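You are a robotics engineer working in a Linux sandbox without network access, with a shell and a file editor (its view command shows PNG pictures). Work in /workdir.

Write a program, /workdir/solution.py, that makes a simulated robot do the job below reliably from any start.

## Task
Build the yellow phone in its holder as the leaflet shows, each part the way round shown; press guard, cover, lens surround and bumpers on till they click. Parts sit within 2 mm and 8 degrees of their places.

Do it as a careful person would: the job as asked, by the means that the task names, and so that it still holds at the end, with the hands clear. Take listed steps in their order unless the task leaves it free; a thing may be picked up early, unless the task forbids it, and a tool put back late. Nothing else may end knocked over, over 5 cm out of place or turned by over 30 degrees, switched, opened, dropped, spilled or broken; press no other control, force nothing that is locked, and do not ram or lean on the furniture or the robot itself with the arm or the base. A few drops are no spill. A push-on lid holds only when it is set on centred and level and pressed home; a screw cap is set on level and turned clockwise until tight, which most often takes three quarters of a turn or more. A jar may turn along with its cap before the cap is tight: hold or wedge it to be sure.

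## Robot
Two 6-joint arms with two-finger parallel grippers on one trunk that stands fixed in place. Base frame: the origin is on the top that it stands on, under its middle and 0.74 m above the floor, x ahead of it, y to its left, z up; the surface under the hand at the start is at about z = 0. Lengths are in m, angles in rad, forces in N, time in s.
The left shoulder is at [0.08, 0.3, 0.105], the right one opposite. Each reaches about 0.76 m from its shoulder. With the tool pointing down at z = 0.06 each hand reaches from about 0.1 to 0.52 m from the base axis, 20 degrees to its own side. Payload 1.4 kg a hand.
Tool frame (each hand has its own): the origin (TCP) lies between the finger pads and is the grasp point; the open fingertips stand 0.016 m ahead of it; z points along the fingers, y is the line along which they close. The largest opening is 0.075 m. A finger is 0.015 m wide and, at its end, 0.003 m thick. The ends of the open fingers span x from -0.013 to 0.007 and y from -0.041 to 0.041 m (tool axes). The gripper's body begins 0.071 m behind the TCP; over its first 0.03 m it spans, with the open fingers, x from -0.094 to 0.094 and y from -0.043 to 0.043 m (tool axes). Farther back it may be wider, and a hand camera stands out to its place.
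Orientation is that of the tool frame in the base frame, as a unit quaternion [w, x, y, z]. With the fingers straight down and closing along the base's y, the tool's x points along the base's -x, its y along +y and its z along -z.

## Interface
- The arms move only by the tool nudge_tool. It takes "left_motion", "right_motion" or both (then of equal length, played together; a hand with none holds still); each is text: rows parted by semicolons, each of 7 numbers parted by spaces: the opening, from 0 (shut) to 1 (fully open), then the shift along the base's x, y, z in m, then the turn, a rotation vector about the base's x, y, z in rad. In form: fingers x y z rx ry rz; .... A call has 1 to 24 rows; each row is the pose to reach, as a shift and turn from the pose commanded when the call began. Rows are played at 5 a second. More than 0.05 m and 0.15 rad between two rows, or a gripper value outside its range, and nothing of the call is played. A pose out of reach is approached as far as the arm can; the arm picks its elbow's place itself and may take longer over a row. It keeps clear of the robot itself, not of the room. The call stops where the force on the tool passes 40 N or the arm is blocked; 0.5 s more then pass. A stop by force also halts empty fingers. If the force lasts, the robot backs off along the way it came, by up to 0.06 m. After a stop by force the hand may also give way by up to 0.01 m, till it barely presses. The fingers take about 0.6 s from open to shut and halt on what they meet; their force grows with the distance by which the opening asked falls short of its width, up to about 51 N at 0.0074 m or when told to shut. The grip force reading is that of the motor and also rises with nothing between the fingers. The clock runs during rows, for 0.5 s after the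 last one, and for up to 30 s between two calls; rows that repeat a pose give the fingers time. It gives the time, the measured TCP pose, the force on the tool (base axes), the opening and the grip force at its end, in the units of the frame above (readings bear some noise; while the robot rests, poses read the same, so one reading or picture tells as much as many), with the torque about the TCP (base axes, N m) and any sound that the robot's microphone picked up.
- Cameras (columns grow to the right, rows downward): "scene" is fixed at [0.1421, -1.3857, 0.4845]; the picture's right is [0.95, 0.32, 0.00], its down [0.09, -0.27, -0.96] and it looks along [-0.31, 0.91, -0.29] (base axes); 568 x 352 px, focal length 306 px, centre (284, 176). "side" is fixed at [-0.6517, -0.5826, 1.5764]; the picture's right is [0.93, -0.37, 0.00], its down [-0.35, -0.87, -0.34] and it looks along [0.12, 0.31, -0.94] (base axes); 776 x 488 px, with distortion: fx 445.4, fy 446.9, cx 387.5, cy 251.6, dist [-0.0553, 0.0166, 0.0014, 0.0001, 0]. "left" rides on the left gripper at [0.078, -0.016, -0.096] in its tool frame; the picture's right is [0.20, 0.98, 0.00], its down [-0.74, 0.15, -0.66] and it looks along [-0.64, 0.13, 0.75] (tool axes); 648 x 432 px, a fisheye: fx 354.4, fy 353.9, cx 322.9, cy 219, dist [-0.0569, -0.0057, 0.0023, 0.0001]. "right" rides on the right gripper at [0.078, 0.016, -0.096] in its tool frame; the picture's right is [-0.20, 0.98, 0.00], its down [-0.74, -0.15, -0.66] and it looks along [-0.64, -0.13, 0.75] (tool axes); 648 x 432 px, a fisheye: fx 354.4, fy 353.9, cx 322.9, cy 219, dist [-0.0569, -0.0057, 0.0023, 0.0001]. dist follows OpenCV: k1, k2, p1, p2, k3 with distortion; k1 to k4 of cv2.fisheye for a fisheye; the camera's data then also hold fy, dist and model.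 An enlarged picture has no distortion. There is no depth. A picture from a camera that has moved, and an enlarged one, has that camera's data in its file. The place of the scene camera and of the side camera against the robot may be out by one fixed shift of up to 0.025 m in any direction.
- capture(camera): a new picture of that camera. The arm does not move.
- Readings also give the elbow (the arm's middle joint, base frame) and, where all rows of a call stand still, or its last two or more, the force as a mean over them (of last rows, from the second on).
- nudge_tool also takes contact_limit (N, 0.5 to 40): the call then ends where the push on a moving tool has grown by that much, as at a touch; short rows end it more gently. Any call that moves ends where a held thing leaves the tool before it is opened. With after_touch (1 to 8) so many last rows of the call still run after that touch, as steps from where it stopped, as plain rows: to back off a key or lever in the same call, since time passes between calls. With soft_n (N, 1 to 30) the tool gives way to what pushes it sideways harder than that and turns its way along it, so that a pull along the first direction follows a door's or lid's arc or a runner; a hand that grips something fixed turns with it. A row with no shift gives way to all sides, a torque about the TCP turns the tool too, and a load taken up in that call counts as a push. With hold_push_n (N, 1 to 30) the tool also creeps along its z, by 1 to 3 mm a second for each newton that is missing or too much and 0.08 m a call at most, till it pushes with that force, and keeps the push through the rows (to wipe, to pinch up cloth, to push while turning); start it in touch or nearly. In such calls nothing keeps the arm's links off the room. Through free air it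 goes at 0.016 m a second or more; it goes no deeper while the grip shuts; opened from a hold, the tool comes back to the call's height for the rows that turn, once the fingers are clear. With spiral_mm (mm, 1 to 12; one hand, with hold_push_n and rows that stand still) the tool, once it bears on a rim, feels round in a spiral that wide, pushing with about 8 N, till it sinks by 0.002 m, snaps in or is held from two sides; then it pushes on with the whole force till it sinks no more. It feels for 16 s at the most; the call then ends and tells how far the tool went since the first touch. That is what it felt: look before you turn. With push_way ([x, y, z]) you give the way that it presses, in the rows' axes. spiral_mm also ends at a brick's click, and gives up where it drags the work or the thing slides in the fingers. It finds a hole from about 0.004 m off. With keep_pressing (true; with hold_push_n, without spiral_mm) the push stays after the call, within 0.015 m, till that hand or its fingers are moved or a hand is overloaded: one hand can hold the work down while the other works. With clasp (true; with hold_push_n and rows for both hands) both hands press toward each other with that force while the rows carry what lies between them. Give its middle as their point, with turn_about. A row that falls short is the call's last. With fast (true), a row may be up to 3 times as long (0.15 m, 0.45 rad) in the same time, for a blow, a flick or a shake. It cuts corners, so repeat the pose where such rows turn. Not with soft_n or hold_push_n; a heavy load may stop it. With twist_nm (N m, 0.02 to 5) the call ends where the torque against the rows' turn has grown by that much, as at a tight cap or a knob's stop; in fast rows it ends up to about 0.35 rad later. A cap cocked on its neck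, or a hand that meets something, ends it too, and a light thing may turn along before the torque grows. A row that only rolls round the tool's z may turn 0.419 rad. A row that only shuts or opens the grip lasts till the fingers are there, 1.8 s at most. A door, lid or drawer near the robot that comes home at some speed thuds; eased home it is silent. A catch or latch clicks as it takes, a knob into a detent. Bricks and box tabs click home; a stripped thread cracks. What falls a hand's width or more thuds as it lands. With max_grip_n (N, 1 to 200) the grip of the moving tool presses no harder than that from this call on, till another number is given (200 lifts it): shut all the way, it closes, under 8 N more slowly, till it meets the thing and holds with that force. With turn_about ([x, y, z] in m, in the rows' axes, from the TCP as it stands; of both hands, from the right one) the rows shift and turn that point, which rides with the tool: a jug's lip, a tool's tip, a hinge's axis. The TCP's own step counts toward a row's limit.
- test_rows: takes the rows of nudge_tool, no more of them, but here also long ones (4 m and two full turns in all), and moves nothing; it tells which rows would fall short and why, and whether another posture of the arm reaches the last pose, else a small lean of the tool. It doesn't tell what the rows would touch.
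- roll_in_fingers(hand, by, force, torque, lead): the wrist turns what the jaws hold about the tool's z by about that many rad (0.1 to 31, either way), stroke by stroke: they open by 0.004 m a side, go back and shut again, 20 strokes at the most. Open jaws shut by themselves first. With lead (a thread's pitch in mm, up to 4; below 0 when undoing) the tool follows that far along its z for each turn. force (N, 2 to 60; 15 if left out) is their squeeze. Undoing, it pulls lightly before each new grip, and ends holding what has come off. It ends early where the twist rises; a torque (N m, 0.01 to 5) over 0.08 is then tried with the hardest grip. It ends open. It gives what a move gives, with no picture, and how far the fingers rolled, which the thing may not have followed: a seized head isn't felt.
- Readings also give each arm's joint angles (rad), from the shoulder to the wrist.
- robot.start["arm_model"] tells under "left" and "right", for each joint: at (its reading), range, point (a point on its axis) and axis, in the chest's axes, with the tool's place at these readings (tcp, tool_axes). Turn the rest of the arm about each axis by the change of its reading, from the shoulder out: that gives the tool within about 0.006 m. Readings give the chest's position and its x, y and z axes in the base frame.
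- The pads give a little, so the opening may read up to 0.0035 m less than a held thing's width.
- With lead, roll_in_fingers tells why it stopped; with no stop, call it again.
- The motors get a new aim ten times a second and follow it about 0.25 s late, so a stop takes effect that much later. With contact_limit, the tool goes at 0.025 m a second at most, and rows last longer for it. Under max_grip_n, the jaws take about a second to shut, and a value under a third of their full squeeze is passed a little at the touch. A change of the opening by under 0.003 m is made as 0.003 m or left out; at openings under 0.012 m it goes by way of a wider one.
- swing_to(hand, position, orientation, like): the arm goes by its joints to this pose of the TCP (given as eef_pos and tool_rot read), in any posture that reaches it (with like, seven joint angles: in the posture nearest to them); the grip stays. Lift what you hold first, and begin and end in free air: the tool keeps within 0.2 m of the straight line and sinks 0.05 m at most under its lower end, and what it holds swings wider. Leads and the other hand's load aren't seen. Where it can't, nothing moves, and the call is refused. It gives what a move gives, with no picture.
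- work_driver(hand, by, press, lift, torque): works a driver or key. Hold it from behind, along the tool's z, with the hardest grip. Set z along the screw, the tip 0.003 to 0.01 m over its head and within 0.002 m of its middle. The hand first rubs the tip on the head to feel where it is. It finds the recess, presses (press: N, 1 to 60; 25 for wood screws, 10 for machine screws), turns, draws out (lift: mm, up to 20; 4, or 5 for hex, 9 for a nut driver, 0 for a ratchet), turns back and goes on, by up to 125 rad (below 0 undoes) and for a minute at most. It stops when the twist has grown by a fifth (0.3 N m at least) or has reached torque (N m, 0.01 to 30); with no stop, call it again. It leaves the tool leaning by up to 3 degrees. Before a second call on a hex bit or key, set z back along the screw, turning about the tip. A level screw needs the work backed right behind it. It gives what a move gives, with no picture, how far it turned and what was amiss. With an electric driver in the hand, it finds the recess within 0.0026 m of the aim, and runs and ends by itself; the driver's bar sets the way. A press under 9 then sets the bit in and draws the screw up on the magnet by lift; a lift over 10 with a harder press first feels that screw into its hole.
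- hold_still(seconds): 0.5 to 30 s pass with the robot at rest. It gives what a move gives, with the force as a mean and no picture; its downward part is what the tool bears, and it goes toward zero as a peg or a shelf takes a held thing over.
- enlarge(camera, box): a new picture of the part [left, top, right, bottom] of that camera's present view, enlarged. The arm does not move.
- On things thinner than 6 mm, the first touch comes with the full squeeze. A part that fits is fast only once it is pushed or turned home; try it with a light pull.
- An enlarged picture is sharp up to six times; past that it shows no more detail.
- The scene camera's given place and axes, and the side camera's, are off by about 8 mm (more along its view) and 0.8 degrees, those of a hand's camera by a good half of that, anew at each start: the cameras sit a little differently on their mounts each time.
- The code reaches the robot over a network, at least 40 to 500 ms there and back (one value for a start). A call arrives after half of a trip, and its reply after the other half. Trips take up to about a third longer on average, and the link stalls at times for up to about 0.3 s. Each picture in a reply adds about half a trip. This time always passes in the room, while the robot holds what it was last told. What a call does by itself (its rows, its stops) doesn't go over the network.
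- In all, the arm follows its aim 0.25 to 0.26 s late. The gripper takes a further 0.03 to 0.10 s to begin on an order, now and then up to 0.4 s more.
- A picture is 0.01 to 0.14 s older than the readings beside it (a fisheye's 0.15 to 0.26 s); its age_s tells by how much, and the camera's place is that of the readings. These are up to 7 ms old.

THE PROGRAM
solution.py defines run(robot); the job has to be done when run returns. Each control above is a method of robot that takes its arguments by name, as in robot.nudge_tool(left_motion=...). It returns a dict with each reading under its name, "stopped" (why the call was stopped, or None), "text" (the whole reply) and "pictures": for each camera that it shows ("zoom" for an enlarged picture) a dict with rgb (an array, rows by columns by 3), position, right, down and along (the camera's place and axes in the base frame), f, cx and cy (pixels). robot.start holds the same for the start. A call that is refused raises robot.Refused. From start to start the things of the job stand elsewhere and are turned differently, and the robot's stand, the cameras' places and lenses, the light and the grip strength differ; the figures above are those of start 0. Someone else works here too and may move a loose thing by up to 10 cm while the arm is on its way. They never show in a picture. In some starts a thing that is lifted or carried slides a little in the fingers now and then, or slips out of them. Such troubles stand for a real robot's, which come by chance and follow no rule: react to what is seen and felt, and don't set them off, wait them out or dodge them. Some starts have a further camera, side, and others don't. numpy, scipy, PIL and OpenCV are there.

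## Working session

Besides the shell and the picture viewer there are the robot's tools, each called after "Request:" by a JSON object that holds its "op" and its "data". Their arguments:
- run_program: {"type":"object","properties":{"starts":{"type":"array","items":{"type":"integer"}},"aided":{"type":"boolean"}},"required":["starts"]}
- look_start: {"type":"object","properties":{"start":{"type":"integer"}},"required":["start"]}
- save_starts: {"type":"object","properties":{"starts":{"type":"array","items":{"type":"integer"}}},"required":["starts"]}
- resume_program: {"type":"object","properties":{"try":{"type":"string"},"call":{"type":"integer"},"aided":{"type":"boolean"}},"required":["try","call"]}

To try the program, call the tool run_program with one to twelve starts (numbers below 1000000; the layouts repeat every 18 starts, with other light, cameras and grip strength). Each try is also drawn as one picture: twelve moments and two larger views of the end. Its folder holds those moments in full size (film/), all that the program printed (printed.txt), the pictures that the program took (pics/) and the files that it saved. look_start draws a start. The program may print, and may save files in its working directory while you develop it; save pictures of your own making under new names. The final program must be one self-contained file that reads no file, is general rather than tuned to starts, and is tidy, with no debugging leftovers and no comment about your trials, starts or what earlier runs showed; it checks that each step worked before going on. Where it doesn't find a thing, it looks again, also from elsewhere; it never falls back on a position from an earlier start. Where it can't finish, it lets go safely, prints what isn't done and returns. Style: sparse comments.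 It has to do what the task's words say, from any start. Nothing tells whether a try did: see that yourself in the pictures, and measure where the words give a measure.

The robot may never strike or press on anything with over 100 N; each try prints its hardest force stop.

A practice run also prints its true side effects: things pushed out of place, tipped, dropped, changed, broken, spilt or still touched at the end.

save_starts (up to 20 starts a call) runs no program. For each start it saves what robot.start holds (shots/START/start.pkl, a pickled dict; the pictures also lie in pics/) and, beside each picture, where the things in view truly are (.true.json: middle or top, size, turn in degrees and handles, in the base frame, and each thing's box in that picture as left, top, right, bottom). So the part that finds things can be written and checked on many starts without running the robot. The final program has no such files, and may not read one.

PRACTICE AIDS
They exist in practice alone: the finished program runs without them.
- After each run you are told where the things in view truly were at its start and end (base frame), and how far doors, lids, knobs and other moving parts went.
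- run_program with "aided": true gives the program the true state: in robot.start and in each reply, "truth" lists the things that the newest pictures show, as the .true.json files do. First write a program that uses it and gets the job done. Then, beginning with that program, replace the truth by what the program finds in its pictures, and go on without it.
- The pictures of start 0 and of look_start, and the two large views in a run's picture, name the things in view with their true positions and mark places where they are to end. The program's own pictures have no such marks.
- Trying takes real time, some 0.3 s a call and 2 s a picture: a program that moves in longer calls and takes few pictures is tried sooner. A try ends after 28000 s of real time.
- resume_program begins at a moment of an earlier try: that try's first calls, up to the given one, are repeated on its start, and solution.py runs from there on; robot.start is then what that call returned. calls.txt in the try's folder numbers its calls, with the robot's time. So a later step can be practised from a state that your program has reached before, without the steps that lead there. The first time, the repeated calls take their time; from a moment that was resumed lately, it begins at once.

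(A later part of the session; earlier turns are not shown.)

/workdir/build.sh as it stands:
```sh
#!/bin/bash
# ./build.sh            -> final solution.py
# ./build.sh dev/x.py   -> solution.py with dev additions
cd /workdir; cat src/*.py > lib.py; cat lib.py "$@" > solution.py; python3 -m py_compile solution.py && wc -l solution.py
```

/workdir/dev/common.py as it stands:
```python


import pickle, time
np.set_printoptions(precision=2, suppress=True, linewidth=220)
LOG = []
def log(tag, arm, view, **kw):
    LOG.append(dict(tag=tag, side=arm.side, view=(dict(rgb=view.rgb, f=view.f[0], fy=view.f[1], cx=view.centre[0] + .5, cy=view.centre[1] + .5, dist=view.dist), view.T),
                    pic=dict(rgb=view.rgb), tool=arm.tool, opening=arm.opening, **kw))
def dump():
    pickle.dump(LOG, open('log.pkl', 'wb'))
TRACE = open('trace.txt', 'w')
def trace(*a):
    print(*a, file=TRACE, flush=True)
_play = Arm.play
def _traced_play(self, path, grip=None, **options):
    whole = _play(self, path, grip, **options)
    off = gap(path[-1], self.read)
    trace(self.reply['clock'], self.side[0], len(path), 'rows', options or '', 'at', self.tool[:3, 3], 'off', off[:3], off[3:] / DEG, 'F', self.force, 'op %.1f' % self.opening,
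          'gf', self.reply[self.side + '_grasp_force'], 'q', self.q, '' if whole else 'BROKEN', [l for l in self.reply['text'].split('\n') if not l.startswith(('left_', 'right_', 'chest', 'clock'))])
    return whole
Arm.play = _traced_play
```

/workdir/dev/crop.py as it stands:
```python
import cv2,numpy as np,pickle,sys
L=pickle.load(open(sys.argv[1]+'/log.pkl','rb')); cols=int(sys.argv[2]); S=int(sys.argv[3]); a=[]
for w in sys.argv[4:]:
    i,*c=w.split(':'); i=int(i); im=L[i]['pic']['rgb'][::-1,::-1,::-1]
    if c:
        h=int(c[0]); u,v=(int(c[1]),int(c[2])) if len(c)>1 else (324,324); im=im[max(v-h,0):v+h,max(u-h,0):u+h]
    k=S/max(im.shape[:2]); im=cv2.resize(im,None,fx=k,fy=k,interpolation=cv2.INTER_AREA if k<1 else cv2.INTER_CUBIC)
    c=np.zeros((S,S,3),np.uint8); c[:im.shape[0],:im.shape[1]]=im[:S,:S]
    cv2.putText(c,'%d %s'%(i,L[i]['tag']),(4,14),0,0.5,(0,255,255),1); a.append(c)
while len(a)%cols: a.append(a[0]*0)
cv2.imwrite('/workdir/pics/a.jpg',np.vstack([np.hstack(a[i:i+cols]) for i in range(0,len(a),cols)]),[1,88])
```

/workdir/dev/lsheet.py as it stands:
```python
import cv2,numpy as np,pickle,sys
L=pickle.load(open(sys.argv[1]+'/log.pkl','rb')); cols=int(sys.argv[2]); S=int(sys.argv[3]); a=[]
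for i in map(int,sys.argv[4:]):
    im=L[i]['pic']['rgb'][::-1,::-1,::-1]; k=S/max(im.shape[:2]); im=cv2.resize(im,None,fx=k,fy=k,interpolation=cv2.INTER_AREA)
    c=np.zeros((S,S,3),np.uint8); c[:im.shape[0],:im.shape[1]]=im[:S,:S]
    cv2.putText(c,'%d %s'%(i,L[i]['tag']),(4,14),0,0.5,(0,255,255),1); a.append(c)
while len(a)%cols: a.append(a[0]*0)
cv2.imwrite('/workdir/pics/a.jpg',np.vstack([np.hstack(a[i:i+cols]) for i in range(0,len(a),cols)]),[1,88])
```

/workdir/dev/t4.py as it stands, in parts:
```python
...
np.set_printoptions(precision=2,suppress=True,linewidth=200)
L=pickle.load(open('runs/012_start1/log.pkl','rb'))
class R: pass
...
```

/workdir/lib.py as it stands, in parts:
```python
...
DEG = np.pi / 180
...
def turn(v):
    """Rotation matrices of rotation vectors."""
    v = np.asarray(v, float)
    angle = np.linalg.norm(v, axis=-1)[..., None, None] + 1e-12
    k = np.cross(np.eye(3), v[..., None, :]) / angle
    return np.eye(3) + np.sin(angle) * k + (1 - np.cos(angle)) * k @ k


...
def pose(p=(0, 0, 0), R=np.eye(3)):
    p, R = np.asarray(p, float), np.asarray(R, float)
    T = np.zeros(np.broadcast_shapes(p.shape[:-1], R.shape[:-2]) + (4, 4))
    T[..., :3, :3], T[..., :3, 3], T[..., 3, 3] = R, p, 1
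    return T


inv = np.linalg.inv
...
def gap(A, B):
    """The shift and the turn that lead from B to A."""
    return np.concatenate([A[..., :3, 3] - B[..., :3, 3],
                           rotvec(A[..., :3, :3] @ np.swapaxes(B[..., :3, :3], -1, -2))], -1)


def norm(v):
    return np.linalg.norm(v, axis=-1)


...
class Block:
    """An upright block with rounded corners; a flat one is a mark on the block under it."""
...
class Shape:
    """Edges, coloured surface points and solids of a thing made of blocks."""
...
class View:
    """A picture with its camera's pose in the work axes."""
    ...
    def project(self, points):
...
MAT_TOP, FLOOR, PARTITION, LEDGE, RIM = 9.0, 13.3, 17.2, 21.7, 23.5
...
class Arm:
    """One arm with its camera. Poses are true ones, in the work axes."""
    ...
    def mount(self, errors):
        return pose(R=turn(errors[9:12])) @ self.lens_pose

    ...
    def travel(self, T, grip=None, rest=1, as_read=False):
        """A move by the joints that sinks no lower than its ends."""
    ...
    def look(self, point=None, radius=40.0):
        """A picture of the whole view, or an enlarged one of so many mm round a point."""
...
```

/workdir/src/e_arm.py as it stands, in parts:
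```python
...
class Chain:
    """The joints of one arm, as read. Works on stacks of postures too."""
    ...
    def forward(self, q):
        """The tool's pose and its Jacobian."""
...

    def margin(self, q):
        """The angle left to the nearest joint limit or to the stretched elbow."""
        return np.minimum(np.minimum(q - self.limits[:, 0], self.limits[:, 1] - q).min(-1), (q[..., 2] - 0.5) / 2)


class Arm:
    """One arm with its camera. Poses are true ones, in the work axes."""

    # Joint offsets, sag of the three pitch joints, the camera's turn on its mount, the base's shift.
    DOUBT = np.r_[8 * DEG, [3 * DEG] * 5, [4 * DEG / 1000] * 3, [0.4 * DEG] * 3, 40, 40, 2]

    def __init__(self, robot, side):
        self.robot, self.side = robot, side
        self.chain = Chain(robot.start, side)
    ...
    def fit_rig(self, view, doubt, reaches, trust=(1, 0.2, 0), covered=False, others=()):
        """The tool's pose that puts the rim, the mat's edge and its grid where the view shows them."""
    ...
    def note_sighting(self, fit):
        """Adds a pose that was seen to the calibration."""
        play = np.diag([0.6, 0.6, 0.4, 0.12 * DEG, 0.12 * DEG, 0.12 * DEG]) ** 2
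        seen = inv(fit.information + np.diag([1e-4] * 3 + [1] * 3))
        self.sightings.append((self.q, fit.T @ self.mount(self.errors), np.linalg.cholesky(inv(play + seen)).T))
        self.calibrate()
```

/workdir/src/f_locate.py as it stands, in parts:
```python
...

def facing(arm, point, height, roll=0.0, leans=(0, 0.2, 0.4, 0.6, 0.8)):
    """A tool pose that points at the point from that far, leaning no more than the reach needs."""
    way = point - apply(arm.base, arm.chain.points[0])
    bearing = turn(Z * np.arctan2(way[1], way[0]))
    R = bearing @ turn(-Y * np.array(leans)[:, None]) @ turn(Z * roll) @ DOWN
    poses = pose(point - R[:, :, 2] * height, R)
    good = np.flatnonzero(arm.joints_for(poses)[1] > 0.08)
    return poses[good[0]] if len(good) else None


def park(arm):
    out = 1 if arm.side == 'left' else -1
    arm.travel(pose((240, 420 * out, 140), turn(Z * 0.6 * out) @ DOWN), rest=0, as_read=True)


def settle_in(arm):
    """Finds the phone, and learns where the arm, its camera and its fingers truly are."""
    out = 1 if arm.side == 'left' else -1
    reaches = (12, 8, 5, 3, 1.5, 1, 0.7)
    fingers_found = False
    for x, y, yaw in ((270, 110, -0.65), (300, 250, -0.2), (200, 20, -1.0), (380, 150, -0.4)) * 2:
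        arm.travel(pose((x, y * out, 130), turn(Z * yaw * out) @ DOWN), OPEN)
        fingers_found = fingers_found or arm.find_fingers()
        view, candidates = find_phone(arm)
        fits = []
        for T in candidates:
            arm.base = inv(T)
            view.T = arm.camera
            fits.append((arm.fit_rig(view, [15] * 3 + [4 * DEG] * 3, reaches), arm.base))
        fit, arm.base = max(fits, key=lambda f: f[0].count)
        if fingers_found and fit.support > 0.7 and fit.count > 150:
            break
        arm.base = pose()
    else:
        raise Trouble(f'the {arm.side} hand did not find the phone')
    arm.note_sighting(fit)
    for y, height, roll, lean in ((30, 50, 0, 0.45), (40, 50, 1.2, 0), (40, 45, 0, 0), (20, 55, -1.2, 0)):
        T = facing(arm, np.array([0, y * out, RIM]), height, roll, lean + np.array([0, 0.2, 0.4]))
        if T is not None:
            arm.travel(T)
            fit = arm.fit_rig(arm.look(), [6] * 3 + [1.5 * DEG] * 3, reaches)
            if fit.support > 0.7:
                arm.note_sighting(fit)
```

```bash
cd /workdir
python3 - <<'E'
s=open('/workdir/src/e_arm.py').read()
a=s.index("    def margin"); b=s.index("class Arm")
s=s[:a]+'''    def margin(self, q):
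        """The angle left to a joint's limit, to the stretched elbow or to the robot's own body."""
        T = self.forward(q)[0]
        hand = (T[..., None, :3, :] @ np.array([[0, 0, -20, 1], [94, 0, -105, 1], [-94, 0, -105, 1]])[..., None])[..., 0]
        room = np.minimum(norm(hand[..., :2] - self.points[0, :2]) - (120, 80, 80), norm(hand[..., :2]) - 120)
        room = np.maximum(room, hand[..., 2] - 200).min(-1)
        limits = np.minimum(q - self.limits[:, 0], self.limits[:, 1] - q).min(-1)
        return np.minimum(np.minimum(limits, room / 200), (q[..., 2] - 0.5) / 2)


'''+s[b:]
open('/workdir/src/e_arm.py','w').write(s)
s=open('/workdir/src/f_locate.py').read()
s=s.replace("""    arm.note_sighting(fit)
    for y, height""","""    whole = fit.T @ inv(arm.read)
    spin = turn(Z * np.arctan2(whole[1, 0], whole[0, 0]))
    arm.base = pose((fit.T[:3, 3] - spin @ arm.read[:3, 3]) * (1, 1, 0), spin)
    arm.note_sighting(fit)
    for y, height""")
open('/workdir/src/f_locate.py','w').write(s)
E
cat > src/g_parts.py <<'E'


DARK, SLATE, SILVER, MIRROR, PALE, WHITE, RED, ORANGE, AMBER, GOLD, GREEN, NAVY = range(1, 13)
COVER_TOP = LEDGE + 3
STUDS = [(23.6 * i, 60 * j) for j in (1, -1) for i in (1, -1)]


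class Kind:
    """A kind of part. Its own axes are those it has in the phone, from the middle of its underside."""

    def __init__(self, name, places, symmetry, blocks, clicks=False):
        self.name, self.symmetry, self.clicks = name, symmetry, clicks
        self.places = [pose(p) for p in places]
        self.body = blocks[0]
        self.size = np.r_[2 * self.body.half, max(b.z[1] for b in blocks)]
        self.radius = norm(self.body.half)
        self.shape = Shape(blocks, step=np.clip(self.radius / 16, 0.6, 1.5), patch=np.clip(self.radius / 7, 1.1, 2.6))
        self.corners = np.array([(x, y, z) for x in (-0.5, 0.5) for y in (-0.5, 0.5) for z in (0, 1)]) * self.size


def disc(diameter, z, colour, **more):
    return Block((diameter, diameter), z, colour, corner=diameter / 2, **more)


LOGIC = Kind('logic board', [(0, 34.43, FLOOR)], 1, [
    Block((54.6, 25), (0, 1.2), GREEN, corner=1),
    Block((22, 23), (1.2, 3), SILVER, at=(15.2, 0), side=MIRROR), Block((6, 22.8), (1.2, 3), DARK, at=(-22, 0)),
    Block((12.6, 12.6), (1.2, 3), DARK, at=(-4.8, 5)), Block((8, 8), (1.2, 3), DARK, at=(-8, -7.5))])
BLUE = Kind('blue camera', [(-8.75, 56.95, FLOOR)], 4, [
    Block((12, 12), (0, 6.4), NAVY, bevel=0.3), disc(8.4, (6.4, 8.1), DARK, bevel=0.2)])
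LARGE = Kind('large camera', [(7.27, 56.95, FLOOR)], 4, [
    Block((15, 15), (0, 5.8), SILVER, bevel=0.3, side=MIRROR), disc(11.1, (5.8, 7.5), DARK, bevel=0.2)])
EARPIECE = Kind('earpiece', [(-22.21, 56.95, FLOOR)], 2, [
    Block((10, 15), (0, 5.55), RED, bevel=0.3), Block((5.1, 10.1), (5.55, 5.55), DARK, corner=2.55)])
SELFIE = Kind('selfie camera', [(22.27, 56.95, FLOOR)], 4, [
    Block((10, 10), (0, 5.65), AMBER, bevel=0.3), Block((7.5, 7.5), (5.65, 6.1), GOLD)])
PORT = Kind('port board', [(0, -53.59, FLOOR)], 1, [
    Block((16, 21), (0, 1.05), GREEN, corner=1), Block((12, 4), (1.05, 3), DARK, at=(0, 6.5)),
    Block((8.7, 7.2), (1.05, 4.05), SILVER, at=(0, -6.2), corner=1.2, bevel=0.8, side=MIRROR)])
SPEAKER = Kind('loudspeaker', [(18.88, -53.59, FLOOR)], 2, [
    Block((16.4, 21), (0, 7.1), DARK, bevel=0.4), Block((10.1, 14.1), (7.1, 7.1), PALE, corner=2)])
MOTOR = Kind('vibration motor', [(-19.01, -53.59, FLOOR)], 2, [
    Block((9, 16), (0, 5.35), SILVER, bevel=0.4, side=MIRROR), Block((8.8, 5.1), (5.35, 5.35), WHITE)])
GUARD = Kind('guard', [(0, 34.43, PARTITION)], 2, [Block((55, 28.1), (0, 3.5), WHITE, corner=1.6)] + [
    Block((2.35, 16), (3.5, 3.5), MIRROR, at=(x, 0), corner=1.17) for x in (-15, -5, 5, 15)], clicks=True)
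BATTERY = Kind('battery', [(0, -10.55, FLOOR)], 1, [
    Block((54.6, 60), (0, 7.6), DARK, bevel=0.3), Block((54, 6.7), (7.6, 7.6), ORANGE, at=(0, 26.35))])
COVER = Kind('cover', [(0, 0, LEDGE)], 1, [
    Block((59.4, 133.9), (0, 3), SLATE, corner=5.3), Block((28, 13), (3, 5), DARK, at=(0, 55.1), corner=3)] + [
    disc(4.9, (3, 5), SILVER, at=at, bevel=0.4) for at in STUDS], clicks=True)
SURROUND = Kind('lens surround', [(0, 55.1, COVER_TOP)], 2, [
    Block((33.9, 18.8), (0, 3.45), SILVER, corner=5.3, side=MIRROR),
    Block((28.9, 13.8), (0, 3.45), None, corner=3.3, hollow=True)], clicks=True)
BUMPER = Kind('bumper', [(*at, COVER_TOP) for at in STUDS], 0, [
    disc(10.45, (0, 4.95), ORANGE), disc(8.2, (4.95, 5.8), ORANGE, bevel=0.3)], clicks=True)
ORDER = [LOGIC, BLUE, LARGE, EARPIECE, SELFIE, PORT, SPEAKER, MOTOR, GUARD, BATTERY, COVER, SURROUND] + [BUMPER] * 4
KINDS = list(dict.fromkeys(ORDER))
E
cat >> dev/common.py <<'E'
TRUTH = {}
def note_truth(reply):
    for t in reply.get('truth') or []:
        key = t['name'] + (str(np.round(t['middle'][:2], 2)) if 'bumper' in t['name'] else '')
        TRUTH[key] = t
E
python3 -c "
import json;print(json.dumps(json.load(open('/workdir/shots/6/pics/000_left.true.json')))[:900])"; grep -E "start (6|12|14|15|16) " -A22 truth_all.txt | grep -vE "cloth|board|cover|surround|battery|frame|leaflet|guard" | cut -c1-110
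```

```text
{"time_s": 0.0, "things": [{"name": "large camera module", "centre": [0.569, 0.222, 0.004], "size": [0.015, 0.015, 0.008], "yaw": 28.0, "tilt": 180, "foot_top_z": [0.0, 0.008]}, {"name": "blue camera module", "centre": [0.42, 0.248, 0.006], "size": [0.012, 0.012, 0.008], "yaw": -152.0, "tilt": 90, "foot_top_z": [0.0, 0.012], "box": [237, 99, 256, 123]}, {"name": "selfie camera module", "centre": [0.404, 0.085, 0.012], "size": [0.01, 0.01, 0.006], "yaw": -110.0, "tilt": 0, "foot_top_z": [0.009, 0.015], "box": [47, 60, 65, 84]}, {"name": "black loudspeaker", "centre": [0.527, -0.118, 0.013], "size": [0.021, 0.017, 0.007], "yaw": 109.0, "tilt": 0, "foot_top_z": [0.009, 0.016], "box": [-38, 157, -24, 177]}, {"name": "green port board", "centre": [0.365, -0.18, 0.018], "size": [0.021, 0.016, 0.004], "yaw": -90.0, "tilt": 0, "foot_top_z": [0.016, 0.02]}, {"name": "green logic board", "centre":
=== start 6 ['scene', 'right', 'left', 'side'] [0.3952, 0.2968, 0.1146] [0.3978, -0.2969, 0.1217] [-0.0, 0.000
  black loudspeaker        [0.527, -0.118, 0.013] [0.021, 0.017, 0.007] 109.0 0 [0.009, 0.016]
  blue camera module       [0.42, 0.248, 0.006] [0.012, 0.012, 0.008] -152.0 90 [0.0, 0.012]
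  large camera module      [0.569, 0.222, 0.004] [0.015, 0.015, 0.008] 28.0 180 [0.0, 0.008]
  orange corner bumper     [0.25, -0.25, 0.012] [0.01, 0.01, 0.006] 106.0 0 [0.009, 0.015]
  selfie camera module     [0.404, 0.085, 0.012] [0.01, 0.01, 0.006] -110.0 0 [0.009, 0.015]
=== start 7 ['scene', 'right', 'left', 'side'] [0.3974, 0.2966, 0.1264] [0.3991, -0.2972, 0.1271] [0.0, 0.0, 0
  black loudspeaker        [0.411, -0.102, 0.013] [0.021, 0.017, 0.007] 129.0 0 [0.009, 0.016]
  large camera module      [0.457, 0.186, 0.013] [0.015, 0.015, 0.008] 172.0 0 [0.009, 0.017]
  orange corner bumper     [0.311, -0.113, 0.012] [0.01, 0.01, 0.006] -95.0 0 [0.009, 0.015]
--
=== start 12 ['scene', 'right', 'left', 'side'] [0.3984, 0.2967, 0.114] [0.3974, -0.2968, 0.1212] [-0.0, -0.0,
  black loudspeaker        [0.439, -0.111, 0.013] [0.021, 0.017, 0.007] 33.0 0 [0.009, 0.016]
  blue camera module       [0.539, 0.167, 0.013] [0.012, 0.012, 0.008] -46.0 0 [0.009, 0.017]
  large camera module      [0.427, 0.011, 0.013] [0.015, 0.015, 0.008] -23.0 0 [0.009, 0.017]
  orange corner bumper     [0.269, 0.225, 0.012] [0.01, 0.01, 0.006] -16.0 0 [0.009, 0.015]
  orange corner bumper     [0.275, -0.238, 0.005] [0.01, 0.01, 0.006] -5.0 90 [-0.002, 0.012]
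  selfie camera module     [0.405, 0.148, 0.012] [0.01, 0.01, 0.006] 37.0 0 [0.009, 0.015]
  vibration motor          [0.259, 0.174, 0.012] [0.016, 0.009, 0.006] 176.0 0 [0.009, 0.015]
=== start 13 ['scene', 'right', 'left', 'side'] [0.3975, 0.2971, 0.114] [0.3976, -0.297, 0.1205] [0.0001, -0.0
  black loudspeaker        [0.404, -0.178, 0.013] [0.021, 0.017, 0.007] -65.0 0 [0.009, 0.016]
  blue camera module       [0.434, 0.253, 0.004] [0.012, 0.012, 0.008] -37.0 0 [0.0, 0.008]
  large camera module      [0.533, 0.196, 0.013] [0.015, 0.015, 0.008] 60.0 0 [0.009, 0.017]
--
=== start 14 ['scene', 'right', 'left', 'side'] [0.3971, 0.2972, 0.1144] [0.3976, -0.2975, 0.1215] [0.0001, -0
  black loudspeaker        [0.5, -0.158, 0.008] [0.021, 0.017, 0.007] -160.0 28 [0.0, 0.017]
  blue camera module       [0.467, 0.218, 0.013] [0.012, 0.012, 0.008] -49.0 0 [0.009, 0.017]
  large camera module      [0.398, 0.255, 0.004] [0.015, 0.015, 0.008] 67.0 0 [0.0, 0.008]
  orange corner bumper     [0.248, -0.281, 0.003] [0.01, 0.01, 0.006] 94.0 0 [0.0, 0.006]
  orange corner bumper     [0.268, 0.099, 0.012] [0.01, 0.01, 0.006] -47.0 0 [0.009, 0.015]
  orange corner bumper     [0.269, -0.315, 0.003] [0.01, 0.01, 0.006] -25.0 0 [0.0, 0.006]
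  selfie camera module     [0.481, 0.011, 0.012] [0.01, 0.01, 0.006] 93.0 0 [0.009, 0.015]
=== start 15 ['scene', 'right', 'left', 'side'] [0.3971, 0.2967, 0.113] [0.3976, -0.2975, 0.1196] [-0.0001, 0.
  black loudspeaker        [0.436, -0.078, 0.013] [0.021, 0.017, 0.007] -162.0 0 [0.009, 0.016]
  blue camera module       [0.378, 0.345, 0.006] [0.012, 0.012, 0.008] -7.0 90 [0.0, 0.012]
  large camera module      [0.512, 0.241, 0.013] [0.015, 0.015, 0.008] 150.0 0 [0.009, 0.017]
  orange corner bumper     [0.224, -0.203, 0.003] [0.01, 0.01, 0.006] -145.0 0 [0.0, 0.006]
  orange corner bumper     [0.293, 0.102, 0.012] [0.01, 0.01, 0.006] -60.0 0 [0.009, 0.015]
  orange corner bumper     [0.321, -0.19, 0.003] [0.01, 0.01, 0.006] 115.0 0 [0.0, 0.006]
  orange corner bumper     [0.321, -0.036, 0.012] [0.01, 0.01, 0.006] -117.0 0 [0.009, 0.015]
  selfie camera module     [0.501, 0.321, 0.012] [0.01, 0.01, 0.006] 63.0 0 [0.009, 0.015]
=== start 16 ['scene', 'right', 'left', 'side'] [0.3967, 0.2968, 0.114] [0.3979, -0.2976, 0.1207] [-0.0, -0.00
  black loudspeaker        [0.414, -0.301, 0.013] [0.021, 0.017, 0.007] 48.0 0 [0.009, 0.016]
  blue camera module       [0.562, -0.109, 0.004] [0.012, 0.012, 0.008] 168.0 180 [0.0, 0.008]
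  large camera module      [0.544, -0.142, 0.01] [0.015, 0.015, 0.008] -59.0 54 [-0.001, 0.021]
  orange corner bumper     [0.235, -0.261, 0.012] [0.01, 0.01, 0.006] -32.0 0 [0.009, 0.015]
  orange corner bumper     [0.261, -0.234, 0.012] [0.01, 0.01, 0.006] -132.0 0 [0.009, 0.015]
  selfie camera module     [0.514, 0.109, 0.012] [0.01, 0.01, 0.006] 18.0 0 [0.009, 0.015]
  vibration motor          [0.296, -0.212, 0.012] [0.016, 0.009, 0.006] -147.0 0 [0.009, 0.015]
=== start 17 ['scene', 'right', 'left', 'side'] [0.397, 0.2973, 0.114] [0.3974, -0.297, 0.1213] [-0.0001, -0.0
  black loudspeaker        [0.414, -0.091, 0.013] [0.021, 0.017, 0.007] 29.0 0 [0.009, 0.016]
  blue camera module       [0.454, 0.369, 0.004] [0.012, 0.012, 0.008] -12.0 0 [0.0, 0.008]
  blue pressure bar        [0.355, -0.373, -0.151] [0.024, 0.094, 0.009] -90.0 0 [-0.156, -0.147]
  blue pressure bar        [0.485, -0.373, -0.151] [0.024, 0.094, 0.009] -90.0 0 [-0.156, -0.147]
```

```bash
cd /workdir && python3 - <<'E'
s=open('/workdir/dev/common.py').read()
s=s.replace("t['middle']","t.get('centre', t.get('middle', [0, 0]))")
s+='''
_look = Arm.look
def wrap_truth(robot):
    note_truth(robot.start)
    for name in ('capture', 'enlarge'):
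        def f(_f=getattr(robot, name), **kw):
            r = _f(**kw); note_truth(r); return r
        setattr(robot, name, f)
'''
open('/workdir/dev/common.py','w').write(s)
s=open('/workdir/src/f_locate.py').read()
s=s.replace("leans=(0, 0.2, 0.4, 0.6, 0.8)","leans=(0, 0.2, -0.25, 0.4, -0.5, 0.6, 0.8)")
open('/workdir/src/f_locate.py','w').write(s)
E
cat > dev/e8.py <<'E'
def run(robot):
    wrap_truth(robot)
    arms = {s: Arm(robot, s) for s in ('left', 'right')}
    for a in arms.values(): park(a)
    try:
      for s, a in arms.items():
        out = 1 if s == 'left' else -1
        settle_in(a)
        tiles = [(-105, 0), (25, 0)] * (out == 1) + [(155, 0)] * (out == -1) + [(155, 140), (25, 140), (-105, 140), (-105, 280), (25, 280), (155, 280)]
        for x, y in tiles:
            P = np.array([x, y * out, 9.])
            T = facing(a, P, 150)
            if T is None: print('no view', P); continue
            a.travel(T)
            v = a.look(P, 110)
            fit = a.fit_rig(v, [3, 3, 2.5] + [0.5 * DEG] * 3, (7, 4, 2, 1, 0.7), (1, 0.3, 0.6))
            g = gap(fit.T, a.tool)
            trace('tile', P, '%.2f' % fit.support, fit.count, g[:3], g[3:] / DEG)
            if fit.count > 60: a.note_sighting(fit)
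            v.T = fit.T @ a.mount(a.errors)
            log('tile', a, v, P=P); LOG[-1]['tool'] = fit.T
        F = np.array(TRUTH['yellow phone frame']['centre']) * (1000, 1000, 0)
        for t in list(TRUTH.values()):
            if 'centre' not in t or t.get('tilt', 0) < 10 or t['centre'][2] < 0 or max(t['size']) > 0.07: continue
            P = np.array(t['centre']) * 1000 - F
            if P[1] * out < 0: continue
            for roll, lean in ((0, 0.1), (1.2, 0.1), (-1.2, 0.3), (0, .5)):
                T = facing(a, P, 45, roll, lean + np.array([0, 0.2, 0.4]))
                if T is None or (P[0] > 150 and roll < 0): continue
                a.travel(T); v = a.look(P, 50)
                fit = a.fit_rig(v, [2, 2, 1.5] + [0.3 * DEG] * 3, (4, 2, 1, 0.5), (1, 0.3, 1)); v.T = fit.T @ a.mount(a.errors)
                log(t['name'], a, v, P=P); LOG[-1]['tool'] = fit.T
        park(a)
    finally:
        dump(); pickle.dump(TRUTH, open('truth.pkl', 'wb'))
E
./build.sh dev/common.py dev/e8.py
```

```text
861 solution.py
```

Request:
{"op": "run_program", "data": {"starts": [6,12,14,15,16], "aided": true}}

```text
start 6: the program ran to its end; ended at 90 s after 70 calls; force stops 0; side effects: none; picture: runs/013_start6/film.png
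truly, at the start (base frame, m): large camera module middle [0.569, 0.222, 0.004], turned 28.0 degrees; blue camera module middle [0.42, 0.248, 0.006], turned -152.0 degrees; selfie camera module middle [0.404, 0.085, 0.012], turned -110.0 degrees; black loudspeaker middle [0.527, -0.118, 0.013], turned 109.0 degrees; green port board middle [0.365, -0.18, 0.018], turned -90.0 degrees; green logic board middle [0.45, 0.125, 0.018], turned -90.0 degrees; orange-banded battery middle [0.436, -0.157, 0.013], turned 29.0 degrees; white board guard middle [0.45, 0.195, 0.018], turned -90.0 degrees; ribbed back cover middle [0.48, -0.01, 0.019], turned -90.0 degrees; silver lens surround middle [0.465, -0.225, 0.018], turned -90.0 degrees; orange corner bumper middle [0.25, -0.25, 0.012], turned 106.0 degrees; yellow polishing cloth middle [0.458, -0.439, 0.016], its own corners [[0.453, -0.442, 0.001], [0.412, -0.531, 0.002], [0.473, -0.547, 0.009], [0.538, -0.322, 0.003]], 36% lying open; purple screen cloth middle [0.467, 0.458, 0.014], its own corners [[0.36, 0.502, 0.009], [0.376, 0.479, 0.001], [0.546, 0.434, 0.001], [0.541, 0.54, 0.001]], 36% lying open; grey work board middle [0.42, -0.275, -0.156], turned -90.0 degrees; yellow phone frame middle [0.37, -0.01, 0.016], turned -90.0 degrees; blue work board middle [0.38, -0.01, 0.009], turned -90.0 degrees
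truly, at the end (base frame, m): selfie camera module middle [0.404, 0.085, 0.012], turned -110.0 degrees; red earpiece middle [0.183, 0.038, 0.003], turned 146.0 degrees; black loudspeaker middle [0.527, -0.118, 0.013], turned 109.0 degrees; green port board middle [0.365, -0.18, 0.018], turned -90.0 degrees; green logic board middle [0.45, 0.125, 0.018], turned -90.0 degrees; orange-banded battery middle [0.436, -0.157, 0.013], turned 29.0 degrees; white board guard middle [0.45, 0.195, 0.018], turned -90.0 degrees; ribbed back cover middle [0.48, -0.01, 0.019], turned -90.0 degrees; silver lens surround middle [0.465, -0.225, 0.018], turned -90.0 degrees; orange corner bumper middle [0.277, 0.034, 0.012], turned -38.0 degrees; orange corner bumper middle [0.25, -0.25, 0.012], turned 106.0 degrees; yellow polishing cloth middle [0.458, -0.439, 0.016], its own corners [[0.453, -0.442, 0.001], [0.412, -0.531, 0.002], [0.473, -0.547, 0.009], [0.538, -0.322, 0.003]], 36% lying open; purple screen cloth middle [0.467, 0.458, 0.014], its own corners [[0.36, 0.502, 0.009], [0.376, 0.479, 0.001], [0.546, 0.434, 0.001], [0.541, 0.54, 0.001]], 36% lying open; blue pressure bar middle [0.355, -0.473, -0.151], turned -90.0 degrees; blue pressure bar middle [0.355, -0.528, -0.151], turned -90.0 degrees; grey work board middle [0.42, -0.275, -0.156], turned -90.0 degrees

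start 12: the program ran to its end; ended at 129 s after 76 calls; force stops 0; side effects: none; picture: runs/013_start12/film.png
truly, at the start (base frame, m): large camera module middle [0.427, 0.011, 0.013], turned -23.0 degrees; blue camera module middle [0.539, 0.167, 0.013], turned -46.0 degrees; selfie camera module middle [0.405, 0.148, 0.012], turned 37.0 degrees; vibration motor middle [0.259, 0.174, 0.012], turned 176.0 degrees; black loudspeaker middle [0.439, -0.111, 0.013], turned 33.0 degrees; green port board middle [0.365, -0.13, 0.018], turned -90.0 degrees; green logic board middle [0.45, 0.175, 0.018], turned -90.0 degrees; orange-banded battery middle [0.517, -0.112, 0.013], turned 78.0 degrees; white board guard middle [0.45, 0.245, 0.018], turned -90.0 degrees; ribbed back cover middle [0.48, 0.04, 0.019], turned -90.0 degrees; silver lens surround middle [0.465, -0.175, 0.018], turned -90.0 degrees; orange corner bumper middle [0.269, 0.225, 0.012], turned -16.0 degrees; orange corner bumper middle [0.275, -0.238, 0.005], turned -5.0 degrees; yellow polishing cloth middle [0.458, -0.389, 0.016], its own corners [[0.453, -0.392, 0.001], [0.412, -0.481, 0.002], [0.473, -0.497, 0.009], [0.538, -0.272, 0.003]], 36% lying open; purple screen cloth middle [0.467, 0.508, 0.014], its own corners [[0.36, 0.552, 0.009], [0.376, 0.529, 0.001], [0.546, 0.484, 0.001], [0.541, 0.59, 0.001]], 36% lying open; yellow phone frame middle [0.37, 0.04, 0.016], turned -90.0 degrees
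truly, at the end (base frame, m): large camera module middle [0.427, 0.011, 0.013], turned -23.0 degrees; blue camera module middle [0.539, 0.167, 0.013], turned -46.0 degrees; selfie camera module middle [0.405, 0.148, 0.012], turned 37.0 degrees; red earpiece middle [0.213, 0.079, 0.005], turned 82.0 degrees; vibration motor middle [0.259, 0.174, 0.012], turned 176.0 degrees; black loudspeaker middle [0.439, -0.111, 0.013], turned 33.0 degrees; green port board middle [0.365, -0.13, 0.018], turned -90.0 degrees; green logic board middle [0.45, 0.175, 0.018], turned -90.0 degrees; orange-banded battery middle [0.517, -0.112, 0.013], turned 78.0 degrees; white board guard middle [0.45, 0.245, 0.018], turned -90.0 degrees; ribbed back cover middle [0.48, 0.04, 0.019], turned -90.0 degrees; silver lens surround middle [0.465, -0.175, 0.018], turned -90.0 degrees; orange corner bumper middle [0.269, 0.225, 0.012], turned -16.0 degrees; orange corner bumper middle [0.275, -0.238, 0.005], turned -5.0 degrees; orange corner bumper middle [0.211, -0.249, 0.003], turned 45.0 degrees; orange corner bumper middle [0.204, -0.09, 0.003], turned 123.0 degrees

start 14: the program ran to its end; ended at 87 s after 58 calls; force stops 0; side effects: none; picture: runs/013_start14/film.png
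truly, at the start (base frame, m): large camera module middle [0.398, 0.255, 0.004], turned 67.0 degrees; blue camera module middle [0.467, 0.218, 0.013], turned -49.0 degrees; selfie camera module middle [0.481, 0.011, 0.012], turned 93.0 degrees; black loudspeaker middle [0.5, -0.158, 0.008], turned -160.0 degrees; green port board middle [0.315, -0.18, 0.018], turned -90.0 degrees; green logic board middle [0.4, 0.125, 0.018], turned -90.0 degrees; orange-banded battery middle [0.415, -0.15, 0.013], turned -90.0 degrees; white board guard middle [0.4, 0.195, 0.018], turned -90.0 degrees; ribbed back cover middle [0.43, -0.01, 0.019], turned -90.0 degrees; silver lens surround middle [0.415, -0.225, 0.018], turned -90.0 degrees; orange corner bumper middle [0.268, 0.099, 0.012], turned -47.0 degrees; orange corner bumper middle [0.248, -0.281, 0.003], turned 94.0 degrees; orange corner bumper middle [0.269, -0.315, 0.003], turned -25.0 degrees; yellow polishing cloth middle [0.408, -0.439, 0.016], its own corners [[0.403, -0.442, 0.001], [0.362, -0.531, 0.002], [0.423, -0.547, 0.009], [0.488, -0.322, 0.003]], 36% lying open; purple screen cloth middle [0.417, 0.458, 0.014], its own corners [[0.31, 0.502, 0.009], [0.326, 0.479, 0.001], [0.496, 0.434, 0.001], [0.491, 0.54, 0.001]], 36% lying open; grey work board middle [0.37, -0.275, -0.156], turned -90.0 degrees
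truly, at the end (base frame, m): large camera module middle [0.398, 0.255, 0.004], turned 67.0 degrees; selfie camera module middle [0.481, 0.011, 0.012], turned 93.0 degrees; red earpiece middle [0.163, -0.04, 0.003], turned 110.0 degrees; vibration motor middle [0.227, 0.005, 0.012], turned 127.0 degrees; black loudspeaker middle [0.5, -0.158, 0.008], turned -160.0 degrees; green port board middle [0.315, -0.18, 0.018], turned -90.0 degrees; green logic board middle [0.4, 0.125, 0.018], turned -90.0 degrees; orange-banded battery middle [0.415, -0.15, 0.013], turned -90.0 degrees; white board guard middle [0.4, 0.195, 0.018], turned -90.0 degrees; ribbed back cover middle [0.43, -0.01, 0.019], turned -90.0 degrees; silver lens surround middle [0.415, -0.225, 0.018], turned -90.0 degrees; orange corner bumper middle [0.268, 0.099, 0.012], turned -47.0 degrees; orange corner bumper middle [0.248, -0.281, 0.003], turned 94.0 degrees; orange corner bumper middle [0.185, -0.132, 0.012], turned 34.0 degrees; orange corner bumper middle [0.269, -0.315, 0.003], turned -25.0 degrees; yellow polishing cloth middle [0.408, -0.439, 0.016], its own corners [[0.403, -0.442, 0.001], [0.362, -0.531, 0.002], [0.423, -0.547, 0.009], [0.488, -0.322, 0.003]], 36% lying open
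no view [-105.  280.    9.]
no view [-105. -280.    9.]

start 15: the program ran to its end; ended at 82 s after 68 calls; force stops 0; side effects: none; picture: runs/013_start15/film.png
truly, at the start (base frame, m): large camera module middle [0.512, 0.241, 0.013], turned 150.0 degrees; blue camera module middle [0.378, 0.345, 0.006], turned -7.0 degrees; selfie camera module middle [0.501, 0.321, 0.012], turned 63.0 degrees; black loudspeaker middle [0.436, -0.078, 0.013], turned -162.0 degrees; green port board middle [0.365, -0.08, 0.018], turned -90.0 degrees; green logic board middle [0.45, 0.225, 0.018], turned -90.0 degrees; orange-banded battery middle [0.522, -0.054, 0.013], turned -167.0 degrees; white board guard middle [0.45, 0.295, 0.018], turned -90.0 degrees; ribbed back cover middle [0.48, 0.09, 0.019], turned -90.0 degrees; silver lens surround middle [0.465, -0.125, 0.018], turned -90.0 degrees; orange corner bumper middle [0.293, 0.102, 0.012], turned -60.0 degrees; orange corner bumper middle [0.321, -0.036, 0.012], turned -117.0 degrees; orange corner bumper middle [0.321, -0.19, 0.003], turned 115.0 degrees; orange corner bumper middle [0.224, -0.203, 0.003], turned -145.0 degrees; yellow polishing cloth middle [0.458, -0.339, 0.016], its own corners [[0.453, -0.342, 0.001], [0.412, -0.431, 0.002], [0.473, -0.447, 0.009], [0.538, -0.222, 0.003]], 36% lying open; yellow phone frame middle [0.37, 0.09, 0.016], turned -90.0 degrees
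truly, at the end (base frame, m): large camera module middle [0.512, 0.241, 0.013], turned 150.0 degrees; red earpiece middle [0.184, 0.143, 0.003], turned 57.0 degrees; vibration motor middle [0.213, 0.019, 0.003], turned -67.0 degrees; black loudspeaker middle [0.436, -0.078, 0.013], turned -162.0 degrees; green port board middle [0.365, -0.08, 0.018], turned -90.0 degrees; green logic board middle [0.45, 0.225, 0.018], turned -90.0 degrees; orange-banded battery middle [0.522, -0.054, 0.013], turned -167.0 degrees; white board guard middle [0.45, 0.295, 0.018], turned -90.0 degrees; ribbed back cover middle [0.48, 0.09, 0.019], turned -90.0 degrees; silver lens surround middle [0.465, -0.125, 0.018], turned -90.0 degrees; orange corner bumper middle [0.293, 0.102, 0.012], turned -60.0 degrees; orange corner bumper middle [0.321, -0.036, 0.012], turned -117.0 degrees; orange corner bumper middle [0.321, -0.19, 0.003], turned 115.0 degrees; orange corner bumper middle [0.224, -0.203, 0.003], turned -145.0 degrees; yellow polishing cloth middle [0.458, -0.339, 0.016], its own corners [[0.453, -0.342, 0.001], [0.412, -0.431, 0.002], [0.473, -0.447, 0.009], [0.538, -0.222, 0.003]], 36% lying open; purple screen cloth middle [0.467, 0.558, 0.014], its own corners [[0.36, 0.602, 0.009], [0.376, 0.579, 0.001], [0.546, 0.534, 0.001], [0.541, 0.64, 0.001]], 36% lying open

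start 16: the program ran to its end; ended at 105 s after 68 calls; force stops 0; side effects: none; picture: runs/013_start16/film.png
truly, at the start (base frame, m): large camera module middle [0.544, -0.142, 0.01], turned -59.0 degrees; blue camera module middle [0.562, -0.109, 0.004], turned 168.0 degrees; selfie camera module middle [0.514, 0.109, 0.012], turned 18.0 degrees; vibration motor middle [0.296, -0.212, 0.012], turned -147.0 degrees; black loudspeaker middle [0.414, -0.301, 0.013], turned 48.0 degrees; green port board middle [0.365, -0.28, 0.018], turned -90.0 degrees; green logic board middle [0.45, 0.025, 0.018], turned -90.0 degrees; orange-banded battery middle [0.496, -0.272, 0.013], turned 180.0 degrees; white board guard middle [0.45, 0.095, 0.018], turned -90.0 degrees; ribbed back cover middle [0.48, -0.11, 0.019], turned -90.0 degrees; silver lens surround middle [0.465, -0.325, 0.018], turned -90.0 degrees; orange corner bumper middle [0.235, -0.261, 0.012], turned -32.0 degrees; orange corner bumper middle [0.261, -0.234, 0.012], turned -132.0 degrees; purple screen cloth middle [0.467, 0.358, 0.014], its own corners [[0.36, 0.402, 0.009], [0.376, 0.379, 0.001], [0.546, 0.334, 0.001], [0.541, 0.44, 0.001]], 36% lying open; yellow phone frame middle [0.37, -0.11, 0.016], turned -90.0 degrees; blue work board middle [0.38, -0.11, 0.009], turned -90.0 degrees
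truly, at the end (base frame, m): large camera module middle [0.544, -0.142, 0.01], turned -59.0 degrees; blue camera module middle [0.562, -0.109, 0.004], turned 168.0 degrees; red earpiece middle [0.228, -0.172, 0.012], turned -135.0 degrees; vibration motor middle [0.296, -0.212, 0.012], turned -147.0 degrees; black loudspeaker middle [0.414, -0.301, 0.013], turned 48.0 degrees; green port board middle [0.365, -0.28, 0.018], turned -90.0 degrees; green logic board middle [0.45, 0.025, 0.018], turned -90.0 degrees; orange-banded battery middle [0.496, -0.272, 0.013], turned 180.0 degrees; white board guard middle [0.45, 0.095, 0.018], turned -90.0 degrees; ribbed back cover middle [0.48, -0.11, 0.019], turned -90.0 degrees; silver lens surround middle [0.465, -0.325, 0.018], turned -90.0 degrees; orange corner bumper middle [0.138, -0.241, 0.003], turned -56.0 degrees; orange corner bumper middle [0.235, -0.261, 0.012], turned -32.0 degrees; orange corner bumper middle [0.261, -0.234, 0.012], turned -132.0 degrees; purple screen cloth middle [0.467, 0.358, 0.014], its own corners [[0.36, 0.402, 0.009], [0.376, 0.379, 0.001], [0.546, 0.334, 0.001], [0.541, 0.44, 0.001]], 36% lying open; yellow polishing cloth middle [0.458, -0.539, 0.016], its own corners [[0.453, -0.542, 0.001], [0.412, -0.631, 0.002], [0.473, -0.647, 0.009], [0.538, -0.422, 0.003]], 36% lying open
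```

```bash
cd /workdir; grep -h -E "^tile|BROKEN" runs/013_start6/trace.txt runs/013_start16/trace.txt | cut -c1-200; python3 dev/lsheet.py runs/013_start6 6 320 $(seq 0 17)
```

```text
tile [-105.    0.    9.] 0.61 791 [-0.57 -0.37 -1.17] [0.35 0.22 0.12]
tile [25.  0.  9.] 0.51 602 [-1.14 -2.12  0.32] [-0.05 -0.   -0.27]
tile [155. 140.   9.] 0.54 213 [ 0.53 -2.36  0.11] [-0.13 -0.11 -0.14]
tile [ 25. 140.   9.] 0.51 524 [-0.26 -0.53  1.01] [-0.04 -0.11 -0.01]
tile [-105.  140.    9.] 0.57 775 [-0.52 -1.16  1.61] [-0.13 -0.12  0.16]
tile [-105.  280.    9.] 0.54 277 [ 0.53 -0.75  1.97] [-0.3   0.11  0.05]
tile [ 25. 280.   9.] 0.56 225 [ 0.88 -0.26  1.69] [-0.18 -0.12 -0.23]
tile [155. 280.   9.] 0.68 94 [ 0.62 -0.58  1.89] [-0.22 -0.11 -0.08]
tile [155.   0.   9.] 0.47 233 [0.39 1.08 0.53] [0.17 0.08 0.58]
tile [ 155. -140.    9.] 0.71 269 [1.18 0.04 0.87] [0.25 0.05 0.05]
tile [  25. -140.    9.] 0.75 746 [ 0.55 -0.31  1.01] [ 0.21  0.06 -0.07]
tile [-105. -140.    9.] 0.77 1179 [-0.19  1.28  1.17] [-0.02  0.17 -0.28]
tile [-105. -280.    9.] 0.83 413 [0.43 1.47 1.69] [0.7  0.02 0.12]
tile [  25. -280.    9.] 0.81 299 [0.53 0.99 1.52] [ 0.53 -0.07  0.15]
tile [ 155. -280.    9.] 0.89 104 [0.43 0.84 1.85] [ 0.28 -0.06  0.17]
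tile [-105.    0.    9.] 0.48 813 [-0.61 -0.57 -0.12] [ 0.14 -0.1  -0.07]
tile [25.  0.  9.] 0.50 685 [-0.3  -0.56  1.19] [-0.05  0.03 -0.04]
tile [155. 140.   9.] 0.55 247 [ 0.25 -2.36  1.08] [-0.12 -0.21 -0.13]
tile [ 25. 140.   9.] 0.51 660 [ 0.4  -0.36  2.35] [-0.24 -0.22 -0.16]
tile [-105.  140.    9.] 0.61 1035 [-1.01 -1.13  0.68] [ 0.12 -0.11  0.11]
tile [-105.  280.    9.] 0.43 437 [-0.29 -1.39  2.  ] [-0.2  -0.12 -0.09]
tile [ 25. 280.   9.] 0.54 291 [ 0.6  -1.73  1.62] [-0.26 -0.15 -0.07]
tile [155. 280.   9.] 0.66 112 [ 0.32 -1.75  2.69] [-0.34 -0.14 -0.13]
tile [155.   0.   9.] 0.51 231 [-0.52  0.87 -2.25] [-0.02  0.47  0.38]
tile [ 155. -140.    9.] 0.53 211 [-0.01 -1.13 -0.4 ] [ 0.26  0.01 -0.18]
tile [  25. -140.    9.] 0.64 653 [-0.4   0.59  0.03] [ 0.21 -0.04 -0.03]
tile [-105. -140.    9.] 0.66 949 [-0.2   0.47  0.55] [ 0.19 -0.08 -0.23]
tile [-105. -280.    9.] 0.84 291 [0.7  2.09 1.16] [ 0.46 -0.19  0.08]
tile [  25. -280.    9.] 0.70 221 [0.11 0.13 1.28] [ 0.3  -0.08 -0.03]
tile [ 155. -280.    9.] 0.60 69 [ 0.17 -0.29  0.82] [ 0.09 -0.01 -0.06]
```

View /workdir/pics/a.jpg

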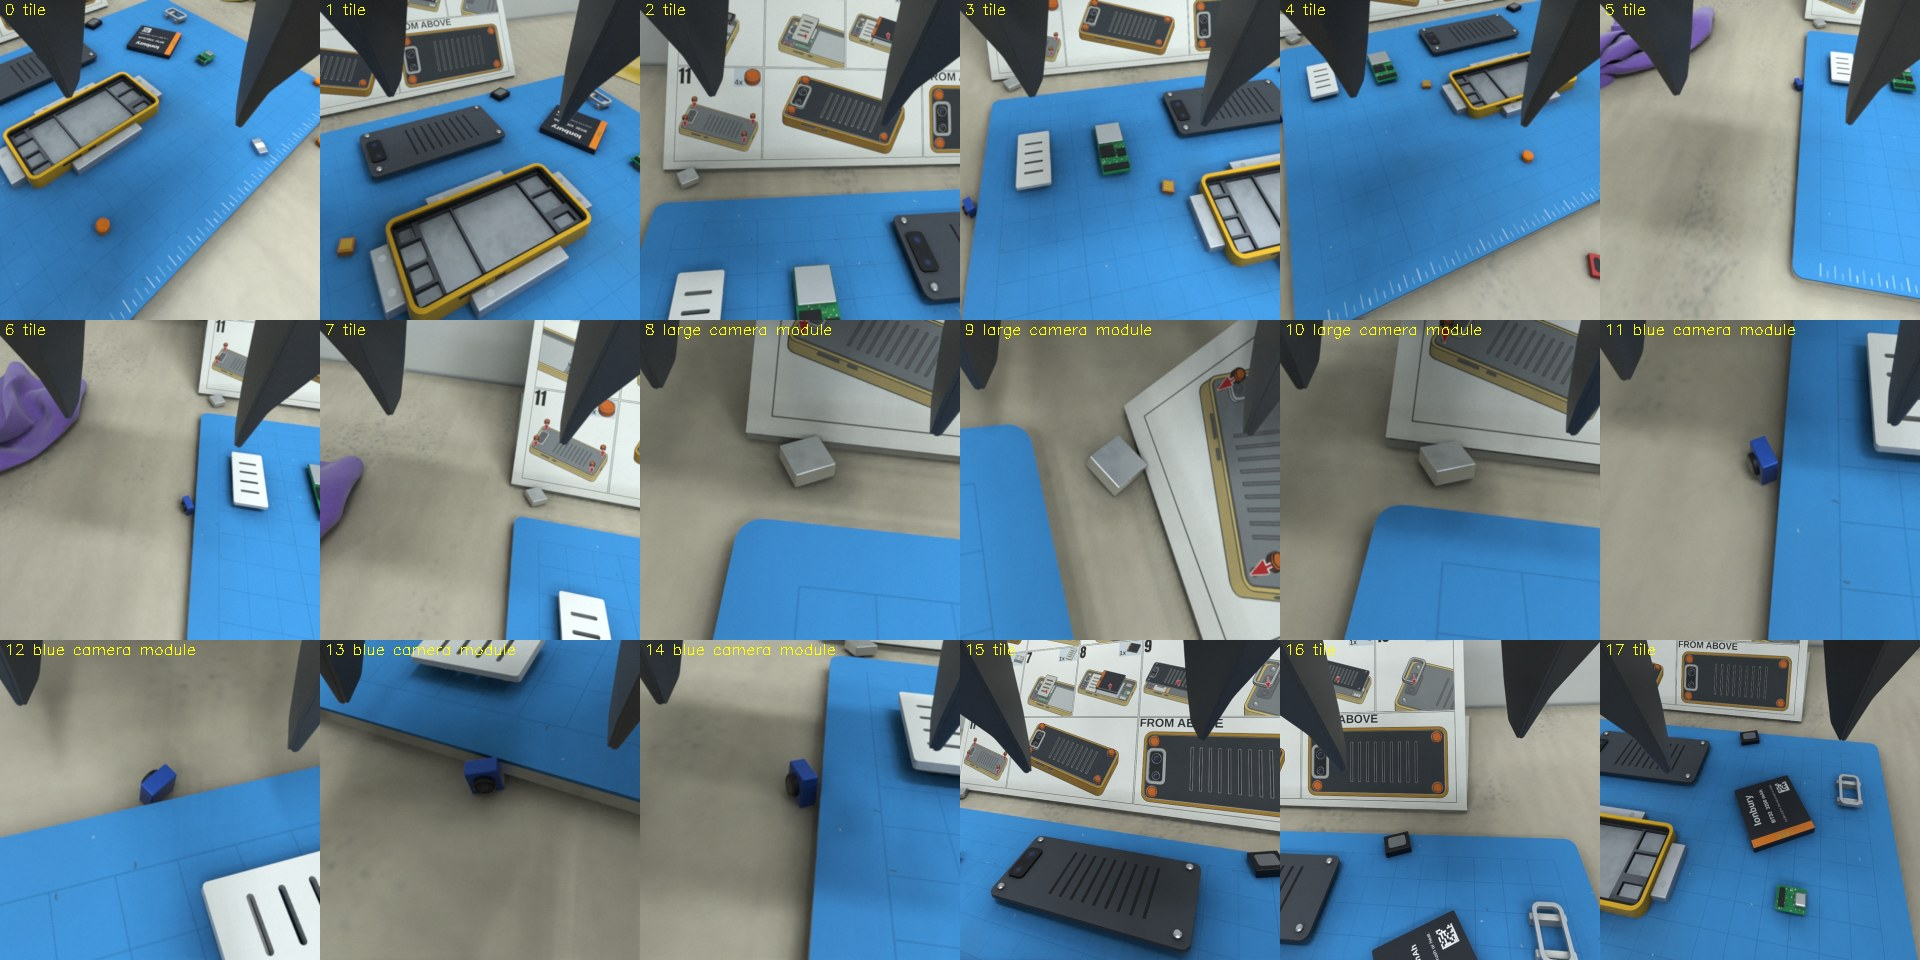

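```bash
cd /workdir && cat > dev/t5.py <<'E'
import sys,pickle,glob; sys.path.insert(0,'/workdir')
from lib import *
a=[]
for d in sorted(glob.glob('runs/013_*')):
    L=pickle.load(open(d+'/log.pkl','rb'))
    print(d,[(t['name'],t['centre'],t['tilt']) for t in pickle.load(open(d+'/truth.pkl','rb')).values() if t.get('tilt',0)>5 and t['centre'][2]>0])
    for i,l in enumerate(L):
        if l['tag']=='tile': continue
        v=View(*l['view']); u=v.project(l['P']).astype(int); h=110
        im=cv2.getRectSubPix(v.rgb,(2*h,2*h),(float(u[0]),float(u[1])))[::-1,::-1,::-1].copy()
        cv2.putText(im,'%s %d'%(d[-7:],i),(4,14),0,0.5,(0,255,255),1); a.append(im)
while len(a)%8: a.append(a[0]*0)
cv2.imwrite('/workdir/pics/b.jpg',np.vstack([np.hstack(a[i:i+8]) for i in range(0,len(a),8)]),[1,90])
E
python3 dev/t5.py
```

```text
runs/013_start12 [('orange corner bumper', [0.275, -0.238, 0.005], 90), ('red earpiece', [0.213, 0.079, 0.005], 90), ('orange corner bumper', [0.204, -0.09, 0.003], 180)]
runs/013_start14 [('black loudspeaker', [0.5, -0.158, 0.008], 28)]
runs/013_start15 [('blue camera module', [0.378, 0.345, 0.006], 90)]
runs/013_start16 [('large camera module', [0.544, -0.142, 0.01], 54), ('blue camera module', [0.562, -0.109, 0.004], 180)]
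runs/013_start6 [('large camera module', [0.569, 0.222, 0.004], 180), ('blue camera module', [0.42, 0.248, 0.006], 90)]
```

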